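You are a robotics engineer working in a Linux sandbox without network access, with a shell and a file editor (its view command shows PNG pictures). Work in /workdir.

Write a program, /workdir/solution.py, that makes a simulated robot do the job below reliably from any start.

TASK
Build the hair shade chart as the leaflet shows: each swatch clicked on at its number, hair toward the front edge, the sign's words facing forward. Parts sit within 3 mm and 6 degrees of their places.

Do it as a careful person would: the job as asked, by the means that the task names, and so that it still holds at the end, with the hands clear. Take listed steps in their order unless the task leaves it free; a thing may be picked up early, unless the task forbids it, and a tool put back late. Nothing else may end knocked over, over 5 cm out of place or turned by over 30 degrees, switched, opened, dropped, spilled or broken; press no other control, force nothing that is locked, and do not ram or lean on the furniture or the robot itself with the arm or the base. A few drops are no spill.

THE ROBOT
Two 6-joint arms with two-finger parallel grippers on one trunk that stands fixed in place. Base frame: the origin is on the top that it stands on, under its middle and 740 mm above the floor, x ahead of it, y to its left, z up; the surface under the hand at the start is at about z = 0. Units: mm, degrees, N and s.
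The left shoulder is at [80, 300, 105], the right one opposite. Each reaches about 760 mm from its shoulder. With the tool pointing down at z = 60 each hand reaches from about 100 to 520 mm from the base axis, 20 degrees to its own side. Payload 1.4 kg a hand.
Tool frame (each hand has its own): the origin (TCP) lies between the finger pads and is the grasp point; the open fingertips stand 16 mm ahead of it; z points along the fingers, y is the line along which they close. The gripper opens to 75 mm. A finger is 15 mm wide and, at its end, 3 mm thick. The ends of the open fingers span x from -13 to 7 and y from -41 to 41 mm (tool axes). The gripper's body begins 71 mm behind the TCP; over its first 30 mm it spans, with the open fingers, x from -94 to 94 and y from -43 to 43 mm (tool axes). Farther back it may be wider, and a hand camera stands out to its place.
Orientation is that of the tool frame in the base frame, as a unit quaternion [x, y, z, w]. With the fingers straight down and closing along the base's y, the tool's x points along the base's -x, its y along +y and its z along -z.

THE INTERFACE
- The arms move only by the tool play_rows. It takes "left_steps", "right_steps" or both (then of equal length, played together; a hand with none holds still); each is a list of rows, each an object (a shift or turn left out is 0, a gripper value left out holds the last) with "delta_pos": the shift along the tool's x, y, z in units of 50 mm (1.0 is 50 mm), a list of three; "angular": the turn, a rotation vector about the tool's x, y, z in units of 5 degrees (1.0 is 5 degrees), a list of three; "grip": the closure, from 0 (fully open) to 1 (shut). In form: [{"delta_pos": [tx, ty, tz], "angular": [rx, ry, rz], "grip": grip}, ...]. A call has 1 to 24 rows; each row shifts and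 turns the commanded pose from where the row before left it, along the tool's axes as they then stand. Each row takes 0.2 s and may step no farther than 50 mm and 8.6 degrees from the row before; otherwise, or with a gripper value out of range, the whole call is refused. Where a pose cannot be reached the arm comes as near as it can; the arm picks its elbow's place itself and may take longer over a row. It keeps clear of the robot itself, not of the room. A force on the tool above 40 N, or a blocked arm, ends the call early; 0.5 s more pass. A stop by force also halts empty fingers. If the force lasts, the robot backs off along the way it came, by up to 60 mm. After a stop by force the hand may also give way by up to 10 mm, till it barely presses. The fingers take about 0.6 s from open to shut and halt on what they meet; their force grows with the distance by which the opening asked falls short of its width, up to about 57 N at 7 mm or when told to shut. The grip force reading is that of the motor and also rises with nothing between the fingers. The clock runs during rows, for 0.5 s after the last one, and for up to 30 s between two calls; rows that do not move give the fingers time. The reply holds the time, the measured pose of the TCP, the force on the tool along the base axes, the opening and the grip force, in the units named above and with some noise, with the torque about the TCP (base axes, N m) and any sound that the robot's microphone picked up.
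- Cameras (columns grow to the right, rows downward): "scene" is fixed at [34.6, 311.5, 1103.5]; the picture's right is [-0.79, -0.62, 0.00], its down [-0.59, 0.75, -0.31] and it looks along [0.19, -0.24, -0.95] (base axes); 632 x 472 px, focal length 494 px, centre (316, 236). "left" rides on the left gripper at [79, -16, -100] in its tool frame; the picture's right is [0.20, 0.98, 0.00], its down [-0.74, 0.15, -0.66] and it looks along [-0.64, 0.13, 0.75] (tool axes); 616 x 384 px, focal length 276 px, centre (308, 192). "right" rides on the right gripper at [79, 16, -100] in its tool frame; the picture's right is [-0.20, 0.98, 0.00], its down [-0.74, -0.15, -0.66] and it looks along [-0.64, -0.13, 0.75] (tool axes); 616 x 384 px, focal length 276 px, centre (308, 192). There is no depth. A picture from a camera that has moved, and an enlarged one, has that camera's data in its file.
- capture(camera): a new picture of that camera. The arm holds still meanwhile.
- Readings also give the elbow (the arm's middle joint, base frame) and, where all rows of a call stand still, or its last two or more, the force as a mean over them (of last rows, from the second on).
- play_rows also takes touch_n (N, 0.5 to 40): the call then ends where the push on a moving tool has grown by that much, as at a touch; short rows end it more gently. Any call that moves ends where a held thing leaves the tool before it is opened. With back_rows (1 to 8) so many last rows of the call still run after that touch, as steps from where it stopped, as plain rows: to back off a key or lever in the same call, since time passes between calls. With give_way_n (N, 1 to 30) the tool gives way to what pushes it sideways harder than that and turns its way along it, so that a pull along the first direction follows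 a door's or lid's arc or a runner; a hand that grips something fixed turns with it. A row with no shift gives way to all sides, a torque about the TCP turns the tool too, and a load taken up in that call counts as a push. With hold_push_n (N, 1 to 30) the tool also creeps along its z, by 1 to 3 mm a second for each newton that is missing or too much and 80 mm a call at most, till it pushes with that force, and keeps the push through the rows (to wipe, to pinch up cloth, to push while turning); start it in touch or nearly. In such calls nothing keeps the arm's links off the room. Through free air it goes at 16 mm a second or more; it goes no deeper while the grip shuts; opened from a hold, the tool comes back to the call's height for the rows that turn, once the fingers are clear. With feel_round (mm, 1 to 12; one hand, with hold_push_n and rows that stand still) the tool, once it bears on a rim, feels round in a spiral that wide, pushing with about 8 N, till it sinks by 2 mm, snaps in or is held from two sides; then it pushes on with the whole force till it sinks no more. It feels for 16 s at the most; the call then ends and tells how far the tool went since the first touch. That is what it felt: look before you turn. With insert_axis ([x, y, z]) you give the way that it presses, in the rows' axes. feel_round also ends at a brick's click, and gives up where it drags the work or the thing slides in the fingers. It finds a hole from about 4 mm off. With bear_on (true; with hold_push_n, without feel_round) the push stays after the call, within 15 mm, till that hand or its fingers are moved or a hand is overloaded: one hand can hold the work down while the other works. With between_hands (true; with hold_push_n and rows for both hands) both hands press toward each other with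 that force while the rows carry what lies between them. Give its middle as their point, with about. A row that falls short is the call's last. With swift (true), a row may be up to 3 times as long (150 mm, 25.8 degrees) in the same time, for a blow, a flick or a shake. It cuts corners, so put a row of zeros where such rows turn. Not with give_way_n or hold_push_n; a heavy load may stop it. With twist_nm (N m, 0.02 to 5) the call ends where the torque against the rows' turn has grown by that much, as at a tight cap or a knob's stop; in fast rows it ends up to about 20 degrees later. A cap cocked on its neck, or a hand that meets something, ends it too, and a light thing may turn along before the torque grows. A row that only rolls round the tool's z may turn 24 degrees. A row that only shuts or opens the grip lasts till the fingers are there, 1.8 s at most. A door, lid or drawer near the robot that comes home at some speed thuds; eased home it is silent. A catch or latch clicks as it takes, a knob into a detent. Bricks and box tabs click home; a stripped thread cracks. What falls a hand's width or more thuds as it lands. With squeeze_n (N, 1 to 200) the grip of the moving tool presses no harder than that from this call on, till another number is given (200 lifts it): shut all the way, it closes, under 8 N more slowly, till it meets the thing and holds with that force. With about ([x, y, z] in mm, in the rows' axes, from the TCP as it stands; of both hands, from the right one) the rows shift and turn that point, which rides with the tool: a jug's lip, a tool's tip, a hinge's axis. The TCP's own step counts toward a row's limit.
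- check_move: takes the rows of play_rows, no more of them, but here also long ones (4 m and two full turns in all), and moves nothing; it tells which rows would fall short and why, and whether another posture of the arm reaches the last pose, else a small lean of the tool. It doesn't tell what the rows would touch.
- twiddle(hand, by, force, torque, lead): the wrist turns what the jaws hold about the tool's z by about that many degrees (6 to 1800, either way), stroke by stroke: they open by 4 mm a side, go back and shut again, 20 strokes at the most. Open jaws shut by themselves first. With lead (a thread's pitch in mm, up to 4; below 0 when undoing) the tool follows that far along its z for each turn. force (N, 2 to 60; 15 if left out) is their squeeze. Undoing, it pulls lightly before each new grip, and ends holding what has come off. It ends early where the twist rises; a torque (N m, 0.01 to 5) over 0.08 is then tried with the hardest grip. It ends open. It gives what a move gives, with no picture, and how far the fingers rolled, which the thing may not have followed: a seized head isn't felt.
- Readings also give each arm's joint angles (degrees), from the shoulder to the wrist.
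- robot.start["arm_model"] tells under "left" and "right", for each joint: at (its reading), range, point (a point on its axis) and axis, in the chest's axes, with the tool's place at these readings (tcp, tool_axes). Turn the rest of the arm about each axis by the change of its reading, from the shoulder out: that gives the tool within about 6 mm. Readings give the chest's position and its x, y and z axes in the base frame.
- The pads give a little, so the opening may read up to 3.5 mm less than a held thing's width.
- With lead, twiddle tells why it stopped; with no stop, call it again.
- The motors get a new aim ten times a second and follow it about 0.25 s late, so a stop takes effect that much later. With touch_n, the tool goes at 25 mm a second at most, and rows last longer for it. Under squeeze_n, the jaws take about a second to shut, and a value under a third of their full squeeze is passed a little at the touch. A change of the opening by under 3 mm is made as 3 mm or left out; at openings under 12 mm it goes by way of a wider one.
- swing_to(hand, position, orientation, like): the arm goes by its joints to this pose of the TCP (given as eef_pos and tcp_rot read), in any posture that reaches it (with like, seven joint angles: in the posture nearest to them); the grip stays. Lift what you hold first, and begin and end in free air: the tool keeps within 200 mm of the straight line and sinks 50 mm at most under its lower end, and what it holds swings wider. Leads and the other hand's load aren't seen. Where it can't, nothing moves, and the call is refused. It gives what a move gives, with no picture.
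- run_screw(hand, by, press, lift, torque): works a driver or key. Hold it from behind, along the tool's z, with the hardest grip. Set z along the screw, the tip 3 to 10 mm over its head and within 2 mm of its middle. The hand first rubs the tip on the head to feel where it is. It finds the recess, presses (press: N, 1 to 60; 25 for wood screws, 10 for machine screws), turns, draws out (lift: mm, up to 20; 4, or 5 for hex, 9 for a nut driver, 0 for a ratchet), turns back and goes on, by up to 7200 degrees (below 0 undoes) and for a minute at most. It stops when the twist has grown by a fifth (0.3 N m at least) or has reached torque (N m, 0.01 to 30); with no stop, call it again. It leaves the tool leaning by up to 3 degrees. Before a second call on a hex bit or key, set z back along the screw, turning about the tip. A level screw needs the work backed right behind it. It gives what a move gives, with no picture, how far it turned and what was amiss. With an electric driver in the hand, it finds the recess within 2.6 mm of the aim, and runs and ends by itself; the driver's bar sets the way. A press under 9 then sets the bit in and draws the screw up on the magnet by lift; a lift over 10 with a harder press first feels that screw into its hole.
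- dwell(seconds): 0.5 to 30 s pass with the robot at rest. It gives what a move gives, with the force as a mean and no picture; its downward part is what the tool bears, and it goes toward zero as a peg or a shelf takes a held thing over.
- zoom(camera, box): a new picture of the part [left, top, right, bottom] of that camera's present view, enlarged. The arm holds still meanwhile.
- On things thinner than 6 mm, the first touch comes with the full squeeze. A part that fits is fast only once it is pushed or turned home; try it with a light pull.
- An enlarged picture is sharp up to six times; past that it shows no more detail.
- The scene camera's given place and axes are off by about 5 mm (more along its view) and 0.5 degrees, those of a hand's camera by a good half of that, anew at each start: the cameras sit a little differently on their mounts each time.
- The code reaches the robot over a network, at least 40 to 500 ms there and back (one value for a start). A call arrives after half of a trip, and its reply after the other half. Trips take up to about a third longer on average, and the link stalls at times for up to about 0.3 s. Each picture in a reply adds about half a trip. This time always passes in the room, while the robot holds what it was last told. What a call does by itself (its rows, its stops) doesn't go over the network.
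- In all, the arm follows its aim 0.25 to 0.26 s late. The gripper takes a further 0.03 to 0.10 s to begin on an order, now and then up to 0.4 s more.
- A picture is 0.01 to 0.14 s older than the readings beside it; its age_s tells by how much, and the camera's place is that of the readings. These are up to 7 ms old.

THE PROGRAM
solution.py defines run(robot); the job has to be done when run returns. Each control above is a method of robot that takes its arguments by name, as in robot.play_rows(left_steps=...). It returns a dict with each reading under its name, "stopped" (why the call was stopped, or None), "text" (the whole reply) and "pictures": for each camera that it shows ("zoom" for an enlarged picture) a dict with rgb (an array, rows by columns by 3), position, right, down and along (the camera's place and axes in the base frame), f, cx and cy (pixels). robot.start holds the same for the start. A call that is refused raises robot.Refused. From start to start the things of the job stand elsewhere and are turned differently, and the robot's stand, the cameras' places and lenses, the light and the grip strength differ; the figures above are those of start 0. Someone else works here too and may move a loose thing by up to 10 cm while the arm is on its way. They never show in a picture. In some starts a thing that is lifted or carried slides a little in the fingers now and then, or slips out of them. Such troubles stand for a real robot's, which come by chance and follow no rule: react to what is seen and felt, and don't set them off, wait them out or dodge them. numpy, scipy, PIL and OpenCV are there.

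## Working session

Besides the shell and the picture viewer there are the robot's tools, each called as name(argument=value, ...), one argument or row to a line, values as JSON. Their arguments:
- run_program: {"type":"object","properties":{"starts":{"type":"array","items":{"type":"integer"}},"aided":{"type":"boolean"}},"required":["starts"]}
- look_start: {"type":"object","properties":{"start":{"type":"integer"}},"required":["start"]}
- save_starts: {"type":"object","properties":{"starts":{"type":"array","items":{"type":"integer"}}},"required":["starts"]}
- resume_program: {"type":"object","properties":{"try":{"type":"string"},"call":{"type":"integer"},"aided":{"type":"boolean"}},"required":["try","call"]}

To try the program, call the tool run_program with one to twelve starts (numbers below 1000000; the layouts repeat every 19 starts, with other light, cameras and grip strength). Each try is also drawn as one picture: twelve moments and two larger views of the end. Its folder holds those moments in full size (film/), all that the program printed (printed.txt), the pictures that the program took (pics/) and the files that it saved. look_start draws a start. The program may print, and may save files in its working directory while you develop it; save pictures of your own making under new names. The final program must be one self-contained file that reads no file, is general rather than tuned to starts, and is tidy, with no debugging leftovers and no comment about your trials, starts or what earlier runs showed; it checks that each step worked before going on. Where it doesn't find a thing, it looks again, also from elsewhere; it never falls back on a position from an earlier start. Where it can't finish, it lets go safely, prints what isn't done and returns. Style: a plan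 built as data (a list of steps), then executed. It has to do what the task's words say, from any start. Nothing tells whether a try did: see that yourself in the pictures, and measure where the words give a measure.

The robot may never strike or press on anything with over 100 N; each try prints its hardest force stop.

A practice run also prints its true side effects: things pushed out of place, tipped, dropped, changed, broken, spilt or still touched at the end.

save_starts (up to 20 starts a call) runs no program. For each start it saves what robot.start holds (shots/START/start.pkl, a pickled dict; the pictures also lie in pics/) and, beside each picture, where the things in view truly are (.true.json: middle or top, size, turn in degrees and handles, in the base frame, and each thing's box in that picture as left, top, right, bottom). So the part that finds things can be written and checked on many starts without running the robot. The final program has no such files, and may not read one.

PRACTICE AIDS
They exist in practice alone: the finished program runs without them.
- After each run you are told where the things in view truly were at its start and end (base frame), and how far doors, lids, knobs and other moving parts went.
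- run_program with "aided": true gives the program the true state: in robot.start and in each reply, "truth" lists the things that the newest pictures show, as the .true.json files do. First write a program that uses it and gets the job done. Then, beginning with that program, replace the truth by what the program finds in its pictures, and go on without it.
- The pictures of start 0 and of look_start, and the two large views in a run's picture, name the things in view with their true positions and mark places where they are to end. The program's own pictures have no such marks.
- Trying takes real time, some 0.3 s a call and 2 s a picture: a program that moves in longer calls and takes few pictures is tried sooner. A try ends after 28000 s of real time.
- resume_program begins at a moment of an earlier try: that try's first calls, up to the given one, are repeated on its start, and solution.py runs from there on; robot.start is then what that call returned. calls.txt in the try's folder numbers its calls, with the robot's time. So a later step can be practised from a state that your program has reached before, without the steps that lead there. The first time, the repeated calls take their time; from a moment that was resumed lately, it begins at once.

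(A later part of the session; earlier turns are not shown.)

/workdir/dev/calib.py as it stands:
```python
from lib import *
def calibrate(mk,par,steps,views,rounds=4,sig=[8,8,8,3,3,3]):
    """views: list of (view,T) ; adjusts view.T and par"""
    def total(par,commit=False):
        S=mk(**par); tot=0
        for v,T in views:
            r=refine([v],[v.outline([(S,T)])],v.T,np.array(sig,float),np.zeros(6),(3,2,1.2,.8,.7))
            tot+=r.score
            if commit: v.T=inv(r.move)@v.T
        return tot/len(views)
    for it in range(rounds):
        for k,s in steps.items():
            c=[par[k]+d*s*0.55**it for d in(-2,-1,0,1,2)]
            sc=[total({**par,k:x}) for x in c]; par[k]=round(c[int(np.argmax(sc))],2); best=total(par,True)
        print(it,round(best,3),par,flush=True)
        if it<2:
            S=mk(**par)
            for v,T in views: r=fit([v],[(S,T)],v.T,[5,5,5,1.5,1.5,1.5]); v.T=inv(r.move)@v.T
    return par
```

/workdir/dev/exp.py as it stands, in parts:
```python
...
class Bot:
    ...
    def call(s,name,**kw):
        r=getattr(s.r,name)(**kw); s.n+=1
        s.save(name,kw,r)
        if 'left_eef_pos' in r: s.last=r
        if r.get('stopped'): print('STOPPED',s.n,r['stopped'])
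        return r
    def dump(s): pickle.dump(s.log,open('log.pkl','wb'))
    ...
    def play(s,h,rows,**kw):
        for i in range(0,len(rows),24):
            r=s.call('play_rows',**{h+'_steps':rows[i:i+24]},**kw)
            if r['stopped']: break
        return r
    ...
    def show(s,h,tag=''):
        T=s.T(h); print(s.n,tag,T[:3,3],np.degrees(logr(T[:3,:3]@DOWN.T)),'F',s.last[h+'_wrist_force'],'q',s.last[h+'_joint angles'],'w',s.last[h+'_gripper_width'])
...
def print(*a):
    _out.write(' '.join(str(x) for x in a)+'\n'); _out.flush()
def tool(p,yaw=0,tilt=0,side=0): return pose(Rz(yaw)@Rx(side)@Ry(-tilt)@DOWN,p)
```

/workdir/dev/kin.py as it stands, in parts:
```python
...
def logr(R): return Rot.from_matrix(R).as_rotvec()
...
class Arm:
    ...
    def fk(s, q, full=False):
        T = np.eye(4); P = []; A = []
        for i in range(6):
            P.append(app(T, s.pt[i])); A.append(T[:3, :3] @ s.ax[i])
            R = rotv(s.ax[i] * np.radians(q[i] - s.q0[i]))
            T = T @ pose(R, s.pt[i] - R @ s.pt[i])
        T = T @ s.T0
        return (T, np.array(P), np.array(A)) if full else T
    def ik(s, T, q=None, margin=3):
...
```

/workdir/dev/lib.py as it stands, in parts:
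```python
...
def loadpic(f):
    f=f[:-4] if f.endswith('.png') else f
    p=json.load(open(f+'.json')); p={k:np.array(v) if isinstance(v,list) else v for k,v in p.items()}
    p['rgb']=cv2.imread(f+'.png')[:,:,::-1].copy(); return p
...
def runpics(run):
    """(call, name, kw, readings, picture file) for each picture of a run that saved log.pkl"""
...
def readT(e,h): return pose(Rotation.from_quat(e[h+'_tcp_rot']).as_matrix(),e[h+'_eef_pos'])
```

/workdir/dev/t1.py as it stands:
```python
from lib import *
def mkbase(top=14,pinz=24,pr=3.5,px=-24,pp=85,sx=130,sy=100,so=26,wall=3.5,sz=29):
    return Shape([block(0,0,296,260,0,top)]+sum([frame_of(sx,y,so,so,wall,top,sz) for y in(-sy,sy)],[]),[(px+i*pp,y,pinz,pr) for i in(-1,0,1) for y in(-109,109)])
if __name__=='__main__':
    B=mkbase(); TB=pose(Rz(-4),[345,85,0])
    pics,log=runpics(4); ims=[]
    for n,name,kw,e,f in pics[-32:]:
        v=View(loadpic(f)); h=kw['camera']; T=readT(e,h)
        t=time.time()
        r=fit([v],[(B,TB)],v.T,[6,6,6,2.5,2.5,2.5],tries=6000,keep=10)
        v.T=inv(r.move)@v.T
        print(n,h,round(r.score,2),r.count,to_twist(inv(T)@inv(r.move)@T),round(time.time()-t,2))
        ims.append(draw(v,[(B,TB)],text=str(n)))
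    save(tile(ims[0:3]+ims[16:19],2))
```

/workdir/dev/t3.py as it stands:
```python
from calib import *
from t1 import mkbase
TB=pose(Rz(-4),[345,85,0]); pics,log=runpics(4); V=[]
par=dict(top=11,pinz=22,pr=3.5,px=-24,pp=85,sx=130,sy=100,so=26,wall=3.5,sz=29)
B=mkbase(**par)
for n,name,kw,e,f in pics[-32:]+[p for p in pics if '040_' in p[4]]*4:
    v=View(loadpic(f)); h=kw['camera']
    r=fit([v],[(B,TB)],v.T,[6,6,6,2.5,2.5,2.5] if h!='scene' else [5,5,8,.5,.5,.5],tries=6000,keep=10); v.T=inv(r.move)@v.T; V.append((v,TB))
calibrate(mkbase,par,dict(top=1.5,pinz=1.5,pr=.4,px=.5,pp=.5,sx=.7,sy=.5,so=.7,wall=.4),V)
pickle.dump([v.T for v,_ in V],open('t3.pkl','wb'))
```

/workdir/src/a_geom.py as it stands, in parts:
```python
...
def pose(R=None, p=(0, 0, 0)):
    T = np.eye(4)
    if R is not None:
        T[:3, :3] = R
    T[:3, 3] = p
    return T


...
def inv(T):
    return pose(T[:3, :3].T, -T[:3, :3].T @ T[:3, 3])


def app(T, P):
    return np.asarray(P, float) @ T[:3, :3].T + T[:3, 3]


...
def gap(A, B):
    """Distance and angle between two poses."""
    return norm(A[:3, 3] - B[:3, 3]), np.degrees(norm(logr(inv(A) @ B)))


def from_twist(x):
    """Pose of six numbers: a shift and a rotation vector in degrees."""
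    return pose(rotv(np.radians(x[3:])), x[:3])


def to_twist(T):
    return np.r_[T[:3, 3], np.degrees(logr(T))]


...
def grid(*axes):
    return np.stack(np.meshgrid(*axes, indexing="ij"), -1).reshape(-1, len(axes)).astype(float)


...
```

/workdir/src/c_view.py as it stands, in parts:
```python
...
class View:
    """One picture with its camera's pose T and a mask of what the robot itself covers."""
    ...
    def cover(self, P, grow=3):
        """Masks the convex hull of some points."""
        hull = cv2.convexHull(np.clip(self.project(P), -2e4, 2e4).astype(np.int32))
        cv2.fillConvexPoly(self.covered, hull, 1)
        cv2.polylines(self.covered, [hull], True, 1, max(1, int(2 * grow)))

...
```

View /workdir/v/a.png

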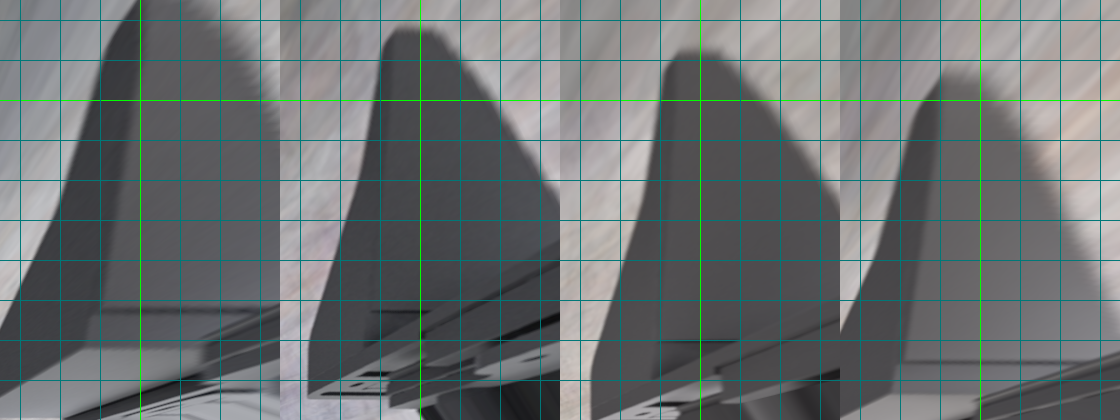

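```bash
cd /workdir/dev && python3 - <<'EOF'
import re
s=open('../src/a_geom.py').read()
s=s.replace("    return pose(T[:3, :3].T, -T[:3, :3].T @ T[:3, 3])","    return np.linalg.inv(T)")
open('../src/a_geom.py','w').write(s)
s=open('t3.py').read()
s=s.replace("top=11,pinz=22,pr=3.5,px=-24,pp=85,sx=130,sy=100,so=26,wall=3.5","top=15,pinz=27,pr=3.2,px=-25,pp=85,sx=128,sy=99,so=26,wall=4")
s=s.replace("h=kw['camera']\n","h=kw['camera']\n    if h!='scene': coverfingers(v,readT(e,h),75)\n")
open('t3.py','w').write(s)
open('lib.py','a').write('''
def coverfingers(v,T,w):
    for s in(-1,1):
        P=np.array([(9,0,17),(-6,0,17),(9,4,17),(-6,4,17),(14,0,-65),(-65,0,-65),(18,26,-65),(-65,26,-65)],float)
        P[:,1]=s*(P[:,1]+w/2); v.cover(app(T,P),3*v.f/130)
    v.cover(app(T,grid([-94,5],[-60,60],[-66,-80])),5)
''')
EOF
time python3 t3.py
cat > t4.py <<'EOF'
from lib import *
from kin import Arm
from scipy.optimize import least_squares
pics,log=runpics(4); Ts=pickle.load(open('t3.pkl','rb')); st=log[0][3]
for h,sl in(('left',slice(0,16)),('right',slice(16,32))):
    A=Arm(st['arm_model'][h],np.array(st['chest position'])); D=[]
    for (n,name,kw,e,f),T in zip(pics[-32:][sl],Ts[sl]):
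        v=View(loadpic(f)); q=np.array(e[h+'_joint angles'])[[0,1,3,4,5,6]]; R=readT(e,h)
        prev=[x[3] for x in log if x[0]<n-1 and 'left_eef_pos' in x[3]][-1]
        D.append((q,R,T@inv(v.T)@R,np.sign(q-np.array(prev[h+'_joint angles'])[[0,1,3,4,5,6]])))
        Tt=D[-1][2]; q2=A.ik(Tt@inv(R)@A.fk(q),q,-10)
        print(h,q,'fkerr',np.round(gap(A.fk(q),R),1),'dq',q2-q,D[-1][3].astype(int))
    def res(x): return np.array([to_twist(inv(Tt)@A.fk(q+x[:6])@inv(A.fk(q))@R@from_twist(x[6:])) for q,R,Tt,_ in D])
    r=least_squares(lambda x:np.r_[(res(x)*[1,1,1,3,3,3]).ravel(),x[:6]/2,x[6:9]/3,x[9:]/.5],np.zeros(12),loss='soft_l1')
    print(r.x); print(res(r.x).std(0),np.abs(res(r.x)).max(0))
EOF
python3 t4.py
```

```text
0 0.728 {'top': 15.0, 'pinz': 27.0, 'pr': 2.8, 'px': -24.5, 'pp': 85.0, 'sx': 128.0, 'sy': 100.0, 'so': 26.7, 'wall': 4.4, 'sz': 29}
1 0.75 {'top': 15.82, 'pinz': 27.0, 'pr': 3.24, 'px': -24.5, 'pp': 84.72, 'sx': 128.38, 'sy': 100.28, 'so': 26.7, 'wall': 4.18, 'sz': 29}
2 0.767 {'top': 15.82, 'pinz': 27.91, 'pr': 3.48, 'px': -24.5, 'pp': 84.57, 'sx': 128.17, 'sy': 100.28, 'so': 26.7, 'wall': 4.3, 'sz': 29}
3 0.769 {'top': 15.82, 'pinz': 27.91, 'pr': 3.61, 'px': -24.5, 'pp': 84.49, 'sx': 128.17, 'sy': 100.28, 'so': 26.7, 'wall': 4.23, 'sz': 29}
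left [ 36.1  15.   98.5  39.4  92.2 -25. ] fkerr [0.7 0.1] dq [ 2.21 -3.81  3.32 -2.29  1.98  0.2 ] [-1  1  1 -1 -1 -1]
left [ 29.5   8.8  99.9  53.3 111.5  80.9] fkerr [0.5 0. ] dq [ 2.43 -1.75 -0.11  0.58  1.04  0.88] [-1 -1  1  1  1  1]
left [32.9 24.1 73.6 55.6 89.1 -5. ] fkerr [0.5 0.1] dq [ 1.8  -3.79  3.72 -2.68  1.96  0.08] [ 1  1 -1  1 -1 -1]
left [ 35.2  12.7 100.5  46.9  90.1 -10.8] fkerr [0.3 0.1] dq [ 1.99 -3.42  2.34 -1.51  1.67  0.36] [ 1 -1  1 -1  1 -1]
left [29.9 22.5 84.7 58.6 99.7 55.1] fkerr [0.1 0.2] dq [ 2.16 -1.88  0.48 -0.34  1.3   0.57] [-1  1 -1  1  1  1]
left [22.2 13.9 85.1 64.  87.   7. ] fkerr [0.3 0.1] dq [ 1.93 -3.41  2.07 -1.47  1.55  0.17] [-1 -1  1  1 -1 -1]
left [28.9 33.5 63.  84.6 97.5 75.6] fkerr [0.4 0.1] dq [ 1.56 -1.1  -0.42 -0.41  0.58  0.36] [ 1  1 -1  1  1  1]
left [ 22.1  -1.8 106.   51.6  74.1  -2.3] fkerr [0.4 0. ] dq [ 2.   -4.06  1.77 -0.93  1.9   0.18] [-1 -1  1 -1 -1 -1]
left [31.4 14.5 92.2 57.7 90.9 67.4] fkerr [0.3 0.1] dq [ 1.84 -2.01  0.2  -0.35  1.19  0.24] [ 1  1 -1  1  1  1]
left [ 35.2  31.4  71.9  73.8 100.   44.3] fkerr [0.2 0. ] dq [ 1.91 -1.72  0.8  -0.95  0.96  0.78] [ 1  1 -1  1  1 -1]
left [ 32.6   2.1 108.   48.7  97.4 -18.4] fkerr [0.7 0.1] dq [ 2.68 -3.57  2.03 -1.02  1.95  0.87] [-1 -1  1 -1 -1 -1]
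left [ 31.5  14.9  90.1  62.1 109.7  17.4] fkerr [0.5 0.1] dq [ 2.54 -2.65  1.72 -0.95  1.31  0.91] [-1  1 -1  1  1  1]
left [ 30.7  37.9  51.6  80.7 106.1  28.1] fkerr [0.5 0.1] dq [ 2.28 -2.44  2.18 -1.48  1.41  0.76] [-1  1 -1  1 -1  1]
left [ 28.2  37.6  65.1  79.5 121.4  68.9] fkerr [0.  0.1] dq [ 2.   -1.    0.12 -0.03  0.3   1.1 ] [-1 -1  1 -1  1  1]
left [24.5  2.9 97.6 66.8 99.9 63.5] fkerr [0.4 0.1] dq [ 2.52 -2.33  0.22 -0.05  1.23  0.69] [-1 -1  1 -1 -1 -1]
left [ 26.1  31.6  69.3  73.5 107.2  28.9] fkerr [0.3 0.1] dq [ 1.83 -2.4   1.86 -1.3   0.94  0.69] [ 1  1 -1  1  1 -1]
[ 1.23 -2.13  2.16 -2.52  0.44 -0.36  2.47 -2.07 -6.94 -0.77 -0.06  0.05]
[1.26 0.98 2.17 0.25 0.24 0.2 ] [2.59 1.76 3.82 0.49 0.53 0.41]
right [ 46.6  51.   36.5  75.8 108.2  54.5] fkerr [0.2 0.1] dq [ 0.92 -2.62  5.16 -3.84  1.46  1.53] [-1  1 -1 -1  1  1]
right [48.2 36.5 65.3 67.8 89.3 31.3] fkerr [0.8 0.1] dq [ 0.9  -1.36  2.63 -2.93  1.63  1.79] [ 1 -1  1 -1 -1 -1]
right [ 45.7  50.   40.2  73.2 106.9  20.9] fkerr [0.5 0.1] dq [ 0.87 -2.71  5.31 -4.29  1.23  1.37] [-1  1 -1  1  1 -1]
right [ 47.7  50.7  30.5  75.  107.4   9.2] fkerr [0.3 0. ] dq [ 0.75 -3.61  7.19 -5.19  1.54  1.5 ] [ 1  1 -1  1  1 -1]
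right [41.9 44.4 41.7 77.  95.5 46.4] fkerr [0.6 0.1] dq [ 0.94 -3.2   6.14 -4.71  1.63  1.4 ] [-1 -1  1  1 -1  1]
right [46.7 36.  64.8 62.  78.3 13.9] fkerr [0.5 0.1] dq [ 0.9  -1.51  2.95 -3.28  1.65  1.82] [ 1 -1  1 -1 -1 -1]
right [44.4 43.6 54.3 53.8 85.1 23.8] fkerr [0.7 0.1] dq [ 0.92 -1.71  3.51 -3.48  1.43  1.29] [-1  1 -1 -1  1  1]
right [44.6 43.1 55.  62.3 78.8 -3. ] fkerr [0.4 0.2] dq [ 0.76 -1.68  3.48 -3.72  1.51  1.63] [ 1 -1  1  1 -1 -1]
right [41.4 57.4 27.4 75.6 85.2 17.4] fkerr [0.4 0.1] dq [ 0.91 -4.59  9.12 -6.43  1.47  1.48] [-1  1 -1  1  1  1]
right [37.1 45.9 44.1 79.7 95.8 94.3] fkerr [0.3 0.1] dq [ 1.01 -2.05  3.97 -2.92  1.66  1.78] [-1 -1  1  1  1  1]
right [52.1 43.7 42.5 84.1 98.6  3.4] fkerr [0.3 0.1] dq [ 0.99 -2.26  4.42 -3.84  1.37  1.89] [ 1 -1 -1  1  1 -1]
right [35.5 41.9 51.5 73.  86.1 48.4] fkerr [0.7 0.1] dq [ 0.88 -2.69  5.03 -4.2   1.63  1.41] [-1 -1  1 -1 -1  1]
right [ 43.4  37.5  59.3  77.7  78.5 -13.6] fkerr [0.9 0.1] dq [ 1.25 -3.07  5.35 -4.82  1.88  2.29] [ 1 -1  1  1 -1 -1]
right [ 52.9  27.5  67.4  57.9 100.5  24.6] fkerr [0.2 0.1] dq [ 1.13 -1.09  2.01 -2.42  1.81  1.67] [ 1 -1  1 -1  1  1]
right [ 47.1  39.   60.8  52.5 102.8  -4.6] fkerr [1.  0.1] dq [ 0.89 -1.5   2.89 -3.18  1.17  1.2 ] [-1  1 -1 -1  1 -1]
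right [ 49.4  43.8  46.   77.7 105.8  65.7] fkerr [0.5 0.1] dq [ 0.85 -1.79  3.53 -2.93  1.67  1.8 ] [ 1  1 -1  1  1  1]
[ 0.93 -0.92  1.32 -1.42  1.1   1.52  0.1  -1.61  2.7   0.12 -0.75  0.11]
[1.   1.19 0.38 0.3  0.2  0.19] [1.76 2.1  0.98 0.9  0.51 0.38]
real	1m54.322s
user	1m53.340s
sys	0m1.132s
```

```bash
cd /workdir && cat > dev/e3.py <<'EOF'
def run(robot):
    b=Bot(robot); h='left'
    A=Arm(robot.start['arm_model'][h],np.array(robot.start['chest position']))
    st={'c':b.T(h)}; rec=[]
    def Q(): return np.array(b.last[h+'_joint angles'])[[0,1,3,4,5,6]]
    def go(Ts,tag,step=30,grip=None,**kw):
        rows=[]
        for T in Ts: rows+=b.rows(st['c'],T,step); st['c']=T
        if grip is not None: rows[0]['grip']=grip
        t=b.last['t']; r=b.play(h,rows,**kw)
        rec.append((tag,st['c'],b.T(h),Q(),b.last[h+'_wrist_force'],b.last[h+'_wrist_torque']))
        print(tag,'err',b.T(h)[:3,3]-st['c'][:3,3],np.degrees(logr(b.T(h)[:3,:3]@st['c'][:3,:3].T)),'F',b.last[h+'_wrist_force'],b.last[h+'_wrist_torque'],round(b.last['t']-t,1))
        return r
    try:
        rg=np.random.default_rng(0)
        for k in range(8):
            T=tool([rg.uniform(250,420),rg.uniform(60,160),rg.uniform(60,100)],rg.uniform(-30,30),rg.uniform(5,20))
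            go([T],'plain',grip=1)
            q=A.ik(T,Q())
            amp=np.array([.5,.6,.6,1,1,1.5])
            if k%2: seq=[1,-.85,.7,-.58,.46,-.36,.27,-.19,.12,-.06,0]
            else: seq=[1,1,-.75,-.75,.55,.55,-.38,-.38,.24,.24,-.12,-.12,0]
            go([A.fk(q+amp*s)@inv(A.fk(q))@T for s in seq],'dith%d'%(k%2))
        for x,y,t in[(300,110,0),(400,60,15)]:
            go([tool([x,y,60],0,t)],'above')
            for z in range(36,-30,-6):
                r=go([tool([x,y,z],0,t)]*3,'push%d'%z,step=3)
                if r['stopped'] or r[h+'_wrist_force'][2]>25: break
            go([tool([x,y,70],0,t)],'up')
        r=go([tool([400,60,10],0,15)],'touch',step=5,touch_n=6); print(r['text'][:300])
        go([st['c']],'still'); go([tool([400,60,40],0,15)],'up30')
    finally: b.dump(); pickle.dump(rec,open('rec.pkl','wb'))
EOF
cat dev/kin.py dev/exp.py dev/e3.py > solution.py
```

```text
(no output)
```

run_program(
  starts=[4,8],
)

```text
start 4: the program ran to its end; ended at 81 s after 43 calls; force stops 0; side effects: none; picture: runs/005_start4/film.png
truly, at the start (base frame, mm): chart base middle [345.0, 85.0, 15.0], turned -94.0 degrees; sign post middle [439.0, -223.0, 41.0], turned 103.0 degrees; sign post middle [331.0, -359.0, 41.0], turned 45.0 degrees; chart sign middle [470.0, -240.0, 37.0], turned -90.0 degrees; fashion shade strip middle [335.0, 380.0, 16.0], turned -90.0 degrees; natural shade strip middle [227.0, 380.0, 16.0], turned -90.0 degrees; warm shade strip middle [443.0, 380.0, 16.0], turned -90.0 degrees; hair swatch middle [299.0, -291.0, 14.0], turned -90.0 degrees; hair swatch middle [385.0, -238.0, 14.0], turned -90.0 degrees; hair swatch middle [213.0, -185.0, 14.0], turned -90.0 degrees; hair swatch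 middle [299.0, -132.0, 14.0], turned -90.0 degrees; hair swatch middle [385.0, -132.0, 14.0], turned -90.0 degrees; hair swatch middle [213.0, -291.0, 14.0], turned -90.0 degrees; hair swatch middle [303.0, -196.0, 14.0], turned 96.0 degrees; hair swatch middle [299.0, -238.0, 14.0], turned -90.0 degrees; hair swatch middle [213.0, -238.0, 14.0], turned -90.0 degrees
truly, at the end (base frame, mm): chart base middle [345.0, 85.0, 15.0], turned -94.0 degrees; sign post middle [439.0, -223.0, 41.0], turned 103.0 degrees; sign post middle [331.0, -359.0, 41.0], turned 45.0 degrees; chart sign middle [470.0, -240.0, 37.0], turned -90.0 degrees; fashion shade strip middle [335.0, 380.0, 16.0], turned -90.0 degrees; natural shade strip middle [227.0, 380.0, 16.0], turned -90.0 degrees; warm shade strip middle [443.0, 380.0, 16.0], turned -90.0 degrees; hair swatch middle [299.0, -291.0, 14.0], turned -90.0 degrees; hair swatch middle [385.0, -238.0, 14.0], turned -90.0 degrees; hair swatch middle [213.0, -185.0, 14.0], turned -90.0 degrees; hair swatch middle [299.0, -132.0, 14.0], turned -90.0 degrees; hair swatch middle [385.0, -132.0, 14.0], turned -90.0 degrees; hair swatch middle [213.0, -291.0, 14.0], turned -90.0 degrees; hair swatch middle [303.0, -196.0, 14.0], turned 96.0 degrees; hair swatch middle [299.0, -238.0, 14.0], turned -90.0 degrees; hair swatch middle [213.0, -238.0, 14.0], turned -90.0 degrees

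start 8: the program ran to its end; ended at 83 s after 43 calls; force stops 0; side effects: none; picture: runs/005_start8/film.png
truly, at the start (base frame, mm): chart base middle [347.0, 56.0, 15.0], turned -93.0 degrees; sign post middle [466.0, -410.0, 9.0], turned -90.0 degrees; sign post middle [250.0, -406.0, 35.0], turned 131.0 degrees; chart sign middle [470.0, -240.0, 37.0], turned -90.0 degrees; fashion shade strip middle [335.0, 380.0, 16.0], turned -90.0 degrees; natural shade strip middle [227.0, 380.0, 16.0], turned -90.0 degrees; warm shade strip middle [443.0, 380.0, 16.0], turned -90.0 degrees; hair swatch middle [299.0, -291.0, 14.0], turned -90.0 degrees; hair swatch middle [385.0, -238.0, 14.0], turned -90.0 degrees; hair swatch middle [213.0, -185.0, 14.0], turned -90.0 degrees; hair swatch middle [299.0, -132.0, 14.0], turned -90.0 degrees; hair swatch middle [385.0, -132.0, 14.0], turned -90.0 degrees; hair swatch middle [213.0, -291.0, 14.0], turned -90.0 degrees; hair swatch middle [299.0, -185.0, 14.0], turned -90.0 degrees; hair swatch middle [299.0, -238.0, 14.0], turned -90.0 degrees; hair swatch middle [213.0, -238.0, 14.0], turned -90.0 degrees
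truly, at the end (base frame, mm): chart base middle [347.0, 56.0, 15.0], turned -93.0 degrees; sign post middle [466.0, -410.0, 9.0], turned -90.0 degrees; sign post middle [250.0, -406.0, 35.0], turned 131.0 degrees; chart sign middle [470.0, -240.0, 37.0], turned -90.0 degrees; fashion shade strip middle [335.0, 380.0, 16.0], turned -90.0 degrees; natural shade strip middle [227.0, 380.0, 16.0], turned -90.0 degrees; warm shade strip middle [443.0, 380.0, 16.0], turned -90.0 degrees; hair swatch middle [299.0, -291.0, 14.0], turned -90.0 degrees; hair swatch middle [385.0, -238.0, 14.0], turned -90.0 degrees; hair swatch middle [213.0, -185.0, 14.0], turned -90.0 degrees; hair swatch middle [299.0, -132.0, 14.0], turned -90.0 degrees; hair swatch middle [385.0, -132.0, 14.0], turned -90.0 degrees; hair swatch middle [213.0, -291.0, 14.0], turned -90.0 degrees; hair swatch middle [299.0, -185.0, 14.0], turned -90.0 degrees; hair swatch middle [299.0, -238.0, 14.0], turned -90.0 degrees; hair swatch middle [213.0, -238.0, 14.0], turned -90.0 degrees
```

```bash
cd /workdir; ls -l --time-style=full-iso runs/00[56]*/{solution.py,out.txt}; cat runs/005*/out.txt; head -16 runs/006*/out.txt | cut -c1-60
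```

```text
-rw-r--r-- 1 agent agent 4378 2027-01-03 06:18:31.619083551 +0000 runs/005_start4/out.txt
-rw-r--r-- 1 agent agent 6168 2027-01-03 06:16:14.478367930 +0000 runs/005_start4/solution.py
-rw-r--r-- 1 agent agent 4378 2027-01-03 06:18:37.723083277 +0000 runs/005_start8/out.txt
-rw-r--r-- 1 agent agent 6168 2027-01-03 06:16:14.534842842 +0000 runs/005_start8/solution.py
plain err [-1.28 -1.08  1.66] [-0.45 -0.15 -0.1 ] F [1.3, -0.4, 1.0] [-0.01, 0.05, -0.01] 2.2
dith0 err [-0.68  0.42  0.76] [-0.17  0.01 -0.07] F [-0.3, -0.4, 0.0] [0.0, 0.02, 0.01] 3.3
plain err [-1.57 -1.16  0.82] [-0.25  0.13 -0.45] F [-1.8, -0.1, -0.5] [-0.02, 0.0, -0.02] 1.9
dith1 err [-0.27  0.04 -1.28] [0.01 0.14 0.06] F [0.4, 0.0, -0.2] [0.0, 0.02, -0.02] 2.9
plain err [1.   1.13 2.4 ] [-0.31 -0.32  0.37] F [-0.9, 1.8, -0.2] [-0.01, -0.04, 0.0] 1.9
dith0 err [ 1.2  -0.17  0.3 ] [-0.04  0.08  0.04] F [-1.3, 0.5, -0.6] [-0.01, -0.01, 0.0] 3.3
plain err [ 0.84 -1.32  1.24] [-0.35  0.06 -0.71] F [1.2, -0.9, 1.0] [0.01, 0.02, -0.03] 1.7
dith1 err [ 0.54 -0.42  0.44] [ 0.07  0.14 -0.2 ] F [-0.3, -0.9, 0.4] [0.0, 0.02, 0.0] 2.9
plain err [0.29 0.57 1.88] [-0.3   0.27 -0.08] F [-0.6, 1.7, -0.7] [0.01, 0.01, 0.0] 1.4
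dith0 err [ 0.59  0.17 -0.32] [-0.05  0.18 -0.17] F [-0.3, -0.8, -0.1] [0.0, -0.02, 0.02] 3.3
plain err [-1.33  1.78 -0.43] [0.35 0.6  0.03] F [-0.9, -0.1, -0.3] [0.02, -0.02, 0.05] 1.5
dith1 err [ 0.67  1.08 -0.03] [-0.03  0.09 -0.25] F [0.0, 0.4, -0.3] [-0.01, -0.05, -0.01] 2.9
plain err [0.16 2.31 2.8 ] [-0.13  0.03  0.1 ] F [-1.2, 2.1, -0.2] [0.03, -0.03, -0.02] 1.3
dith0 err [0.06 0.61 1.3 ] [-0.24  0.13 -0.02] F [0.5, -0.1, 0.6] [0.02, -0.03, 0.01] 3.4
plain err [ 2.76 -0.28  0.42] [-0.22 -0.28  0.05] F [1.0, 0.1, -0.5] [-0.03, 0.0, -0.04] 1.2
dith1 err [0.26 0.02 1.22] [-0.05 -0.01  0.07] F [0.7, 0.3, -0.8] [-0.03, 0.0, 0.01] 2.9
above err [-0.3  1.8  1.6] [0.23 0.11 0.34] F [-0.6, 0.2, -0.3] [0.03, 0.0, 0.02] 1.7
push36 err [1.5 0.2 2.4] [ 0.   -0.34  0.34] F [-0.2, -0.6, 0.2] [0.04, -0.02, 0.0] 2.7
push30 err [0.8 0.9 2.8] [ 0.   -0.34  0.34] F [0.1, 0.6, 0.4] [-0.01, -0.01, 0.02] 1.5
push24 err [0.7 0.5 8.3] [-0.11 -0.46  0.23] F [1.3, -0.4, 5.1] [-0.02, 0.05, 0.01] 1.6
push18 err [ 0.8  0.6 14.1] [-0.23 -0.46  0.23] F [0.1, 1.2, 10.7] [0.02, 0.04, 0.02] 1.5
push12 err [ 0.4  0.1 19.9] [-0.34 -0.34  0.  ] F [-0.1, 1.7, 14.0] [0.04, 0.04, 0.05] 1.5
push6 err [ 0.3  0.  25.5] [-0.57 -0.46 -0.11] F [0.2, 0.5, 18.7] [0.02, 0.07, 0.01] 1.4
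push0 err [ 0.2 -0.1 31.3] [-0.92 -0.34 -0.11] F [0.4, 2.2, 20.9] [0.02, 0.08, 0.0] 1.5
push-6 err [ 0.1 -0.2 37.1] [-1.03 -0.57 -0.11] F [-0.1, 2.1, 22.7] [0.06, 0.08, 0.01] 1.5
push-12 err [-0.1 -0.1 43.2] [-1.26 -0.69 -0.11] F [0.0, 4.1, 25.8] [0.01, 0.07, 0.03] 1.5
up err [-1.4  0.4 -0.9] [-0.34  0.69 -0.34] F [-0.7, -0.2, -1.0] [-0.04, -0.02, -0.01] 1.3
above err [-0.1  2.   4.8] [-0.29  0.3   0.42] F [-2.8, 1.0, -0.4] [-0.05, 0.01, 0.04] 1.5
push36 err [ 0.3 -0.2  2.9] [-0.61 -0.06  0.27] F [0.1, 0.3, 0.5] [0.01, 0.0, -0.04] 2.7
push30 err [ 0.7 -0.6  3.6] [-0.5  -0.06  0.28] F [0.3, 0.7, 0.0] [0.0, 0.02, 0.01] 1.5
push24 err [ 1.2 -0.8  7.1] [-0.61 -0.06  0.27] F [-0.2, -0.2, 5.2] [-0.02, -0.02, 0.01] 1.5
push18 err [ 1.1 -0.8 12.8] [-0.73 -0.4   0.25] F [-0.4, -0.5, 6.5] [0.03, 0.0, -0.01] 1.5
push12 err [ 1.  -1.  18.6] [-0.73 -0.4   0.25] F [-2.4, 1.8, 11.5] [-0.01, 0.04, 0.03] 1.5
push6 err [ 0.7 -1.  24.4] [-0.84 -0.63  0.24] F [-1.6, 1.7, 12.5] [0.02, 0.04, 0.01] 1.6
push0 err [ 0.6 -0.8 29.9] [-1.41 -1.1   0.16] F [-2.9, 1.3, 16.5] [0.07, 0.07, 0.0] 1.4
push-6 err [ 0.3 -1.  35.8] [-1.28 -1.44  0.06] F [-3.8, 3.7, 18.1] [0.0, 0.07, -0.01] 1.5
push-12 err [ 0.4 -0.9 41.5] [-1.28 -1.57  0.06] F [-4.1, 2.2, 19.4] [0.04, 0.11, 0.01] 1.5
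push-18 err [ 0.2 -1.1 47.3] [-1.49 -1.68 -0.08] F [-3.9, 2.2, 21.8] [0.06, 0.12, 0.0] 1.5
push-24 err [ 0.3 -0.8 53.2] [-1.59 -1.91 -0.21] F [-6.5, 4.4, 26.0] [0.05, 0.07, 0.06] 1.5
up err [-1.  -0.3  2.8] [-0.34 -0.06 -0.04] F [-1.6, 0.6, -1.4] [-0.04, -0.03, -0.03] 1.4
STOPPED 41 stopped in row 11 (left hand): the force on the tool changed by as much as was asked; the commanded pose now lies on the row's line, as far along as the tool got
touch err [-1.6  0.4 21.7] [-0.37  0.07  0.18] F [-0.8, -0.6, 0.9] [0.02, -0.01, -0.04] 3.0
t: 79.3
left_eef_pos: [398.4, 60.4, 31.7]
left_tcp_rot: [-0.002, 0.992, -0.003, 0.13]
left_wrist_force: [-0.8, -0.6, 0.9]
left_wrist_torque: [0.02, -0.01, -0.04]
left_gripper_width: 0.0
left_gripper_force: 45.0
left_joint angles: [35.2, 30.1, 0.0, 86.9, 50.6, 98.3, 34.5]
left_elbow: [184.2, 212.0, 3
still err [-1.4  0.6 21.6] [-0.37  0.07  0.18] F [0.5, 0.9, 0.4] [0.02, 0.02, 0.02] 0.9
up30 err [-0.7  1.2 13.9] [-0.16  0.41  0.33] F [-1.4, 1.0, -0.9] [-0.04, -0.04, 0.02] 1.0
plain err [-0.58  1.62  2.56] [ 0.08  0.07 -0.04] F [-0.2, 1.0, -0.1] [0.03, -0.03, -0.02] 2.4
dith0 err [-0.18  0.12 -0.34] [ 0.11  0.06 -0.26] F [-0.2, 0.3, -0.1] [0.01, -0.01, 0.01] 3.3
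plain err [-2.97 -2.16  1.22] [-0.2  -0.2  -0.68] F [-2.4, 0.7, -0.3] [-0.03, -0.01, -0.06] 2.1
dith1 err [-0.47 -1.56  0.42] [ 0.16 -0.31 -0.04] F [-0.2, 0.6, -0.4] [-0.01, 0.0, 0.0] 3.0
plain err [ 1.4  -0.97  1.2 ] [-0.05 -0.62  0.54] F [-1.7, 1.6, -1.7] [-0.04, 0.0, 0.05] 1.9
dith0 err [-1.2   0.23 -1.  ] [ 0.19  0.02 -0.04] F [0.3, 0.1, -0.6] [0.02, -0.02, -0.01] 3.3
plain err [ 0.44  0.68 -1.56] [ 0.01  0.25 -0.57] F [1.5, -1.5, 1.8] [0.01, 0.04, -0.06] 1.7
dith1 err [-0.66  0.78  0.14] [ 0.17  0.02 -0.08] F [0.9, -0.5, -0.2] [-0.01, -0.01, 0.01] 3.0
plain err [ 0.69 -0.33 -1.42] [-0.16 -0.07 -0.06] F [1.2, -0.9, 0.2] [0.0, 0.03, -0.04] 1.5
dith0 err [-0.11  0.27 -1.22] [ 0.19 -0.28 -0.02] F [0.6, -0.3, 1.0] [0.03, 0.01, -0.03] 3.3
plain err [-3.33  1.38 -3.43] [ 0.63  0.51 -0.29] F [-0.5, 0.2, -0.4] [0.02, -0.02, 0.02] 1.6
dith1 err [-1.03  0.18 -0.33] [ 0.07  0.21 -0.24] F [0.4, 0.2, 0.6] [0.0, -0.02, 0.03] 2.9
plain err [-1.34  3.61 -0.8 ] [-0.09 -0.08 -0.12] F [-1.6, 1.1, -1.1] [0.07, 0.02, 0.02] 1.3
dith0 err [-0.24  0.31  0.6 ] [ 0.04 -0.18 -0.11] F [-0.3, 0.8, 0.1] [-0.01, 0.01, 0.02] 3.4
plain err [1.76 1.22 1.42] [ 0.16 -0.19 -0.39] F [1.2, -0.4, 0.6] [0.01, 0.03, -0.04] 1.3
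dith1 err [ 0.06 -0.08 -0.08] [-0.16 -0.04  0.06] F [-0.5, 0.4, -0.6] [0.0, 0.03, 0.03] 2.9
above err [-1.4  1.1  0.5] [ 0.34  0.11 -0.23] F [-2.6, 0.7, -0.3] [0.02, 0.01, 0.05] 1.7
push36 err [0.6 0.8 1.7] [ 0.34 -0.11 -0.23] F [0.4, 0.0, 0.0] [0.02, 0.0, 0.01] 2.8
push30 err [ 0.5 -0.1  3.1] [ 0.23 -0.23 -0.34] F [0.4, 2.4, 4.3] [-0.01, -0.01, -0.02] 1.5
push24 err [0.9 0.3 8.9] [ 0.23 -0.34 -0.23] F [0.3, 0.6, 6.1] [-0.02, 0.01, -0.02] 1.5
push18 err [ 0.7  0.  14.3] [ 0.23 -0.23 -0.34] F [0.9, 0.2, 12.1] [-0.01, 0.0, 0.02] 1.6
push12 err [ 0.3 -0.2 20.1] [-0.23 -0.57 -0.23] F [2.5, 0.8, 15.1] [0.02, 0.05, 0.02] 1.5
push6 err [ 0.3 -0.3 25.9] [-0.46 -0.8  -0.34] F [1.2, 2.6, 17.7] [0.02, 0.04, 0.01] 1.5
push0 err [ 0.3 -0.3 31.6] [-0.69 -0.69 -0.46] F [0.6, 1.8, 21.0] [0.05, 0.06, 0.0] 1.5
push-6 err [ 0.1 -0.2 37. ] [-0.8  -0.69 -0.46] F [1.0, 1.5, 24.0] [0.06, 0.16, 0.02] 1.6
push-12 err [-0.8  0.  42.1] [-0.69 -0.57 -0.34] F [0.5, 2.8, 26.2] [0.05, 0.09, 0.03] 1.5
up err [-2.8  1.1 -2.7] [ 0.11  0.69 -0.34] F [-0.1, 0.7, -0.5] [-0.06, -0.02, 0.0] 1.3
above err [0.4 1.6 1.2] [-0.27 -0.06  0.31] F [2.6, -1.7, 0.1] [0.05, 0.03, 0.01] 1.7
push36 err [0.1 0.  3.2] [-0.37 -0.17  0.18] F [-0.6, -0.4, -1.4] [0.0, 0.01, -0.04] 2.7
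push30 err [0.7 0.1 5.2] [-0.6  -0.4   0.15] F [0.4, -0.4, 4.0] [0.01, 0.01, 0.0] 1.5
push24 err [ 0.4 -0.3 11.1] [-0.71 -0.63  0.14] F [0.5, -0.1, 6.8] [0.03, 0.09, -0.04] 1.5
push18 err [ 0.3  0.  16.5] [-0.83 -0.87  0.12] F [-0.9, -0.6, 9.2] [0.01, 0.01, 0.01] 1.6
push12 err [ 0.2 -0.1 22.2] [-0.83 -0.87  0.12] F [-0.8, -0.1, 11.0] [0.04, 0.1, 0.03] 1.5
push6 err [-0.3 -0.7 27.8] [-0.92 -0.98 -0.01] F [-2.2, 2.4, 14.4] [0.0, 0.07, 0.0] 1.5
push0 err [-0.4 -0.7 33.4] [-1.26 -1.32 -0.05] F [-3.4, 0.1, 16.4] [0.02, 0.05, 0.02] 1.6
push-6 err [-0.3 -0.5 39.2] [-1.25 -1.44 -0.16] F [-3.6, 2.9, 17.3] [0.03, 0.13, 0.0] 1.5
push-12 err [-0.4 -0.6 44.9] [-1.25 -1.57 -0.16] F [-5.0, 1.8, 21.8] [0.03, 0.13, -0.01] 1.5
push-18 err [-0.4 -0.7 50.4] [-1.24 -1.68 -0.28] F [-3.5, 2.1, 22.9] [0.1, 0.14, 0.02] 1.5
push-24 err [-0.5 -0.7 56.1] [-1.58 -2.14 -0.32] F [-5.2, 3.0, 24.5] [0.09, 0.16, 0.02] 1.6
up err [-0.3  0.1  3.3] [-0.2  -0.17 -0.26] F [0.1, 0.0, -0.6] [-0.03, 0.0, 0.0] 1.5
STOPPED 41 stopped in row 10 (left hand): the force on the tool changed by as much as was asked; the commanded pose now lies on the row's line, as far along as the tool got
touch err [-1.  -0.2 25.6] [ 0.04  0.07 -0.34] F [1.8, -1.0, 1.9] [0.03, 0.04, 0.0] 2.8
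t: 80.9
left_eef_pos: [399.0, 59.8, 35.6]
left_tcp_rot: [0.003, 0.992, 0.0, 0.13]
left_wrist_force: [1.8, -1.0, 1.9]
left_wrist_torque: [0.03, 0.04, 0.0]
left_gripper_width: 0.0
left_gripper_force: 41.0
left_joint angles: [35.3, 30.3, 0.0, 85.6, 51.8, 98.4, 34.1]
left_elbow: [184.8, 212.0, 333.1]
ri
still err [-0.2  0.5 25.3] [ 0.03  0.18 -0.23] F [0.5, -0.9, 2.6] [0.02, 0.03, -0.01] 0.9
up30 err [-0.9  1.1 21.2] [ 0.37  0.41 -0.18] F [-0.9, 0.4, -1.2] [-0.02, -0.03, -0.04] 0.9head: cannot open 'runs/006*/out.txt' for reading: No such file or directory
```

```bash
cd /workdir
cat > dev/e4.py <<'EOF'
def run(robot):
    b=Bot(robot)
    try:
        steps={}
        for h in ['left','right']:
            A=Arm(robot.start['arm_model'][h],np.array(robot.start['chest position']))
            q0=A.q0; q1=np.array([0,10,85,55,90,0.]); q2=q1+[-100,0,0,0,0,0]
            Ts=[A.fk(q0+(q1-q0)*s) for s in np.linspace(0,1,5)]+[A.fk(q1+(q2-q1)*s) for s in np.linspace(0,1,17)[1:]]
            steps[h+'_steps']=sum([b.rows(a,c,50,8.5) for a,c in zip(Ts,Ts[1:])],[])+[{}]*2
        b.call('play_rows',**steps); b.show('left'); b.show('right')
        b.call('capture',camera='scene')
        for j in range(3):
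            for i in range(3):
                b.call('zoom',camera='scene',box=[i*632/3,j*472/3,(i+1)*632/3,(j+1)*472/3])
    finally: b.dump()
EOF
cat dev/kin.py dev/exp.py dev/e4.py > solution.py
```

```text
(no output)
```

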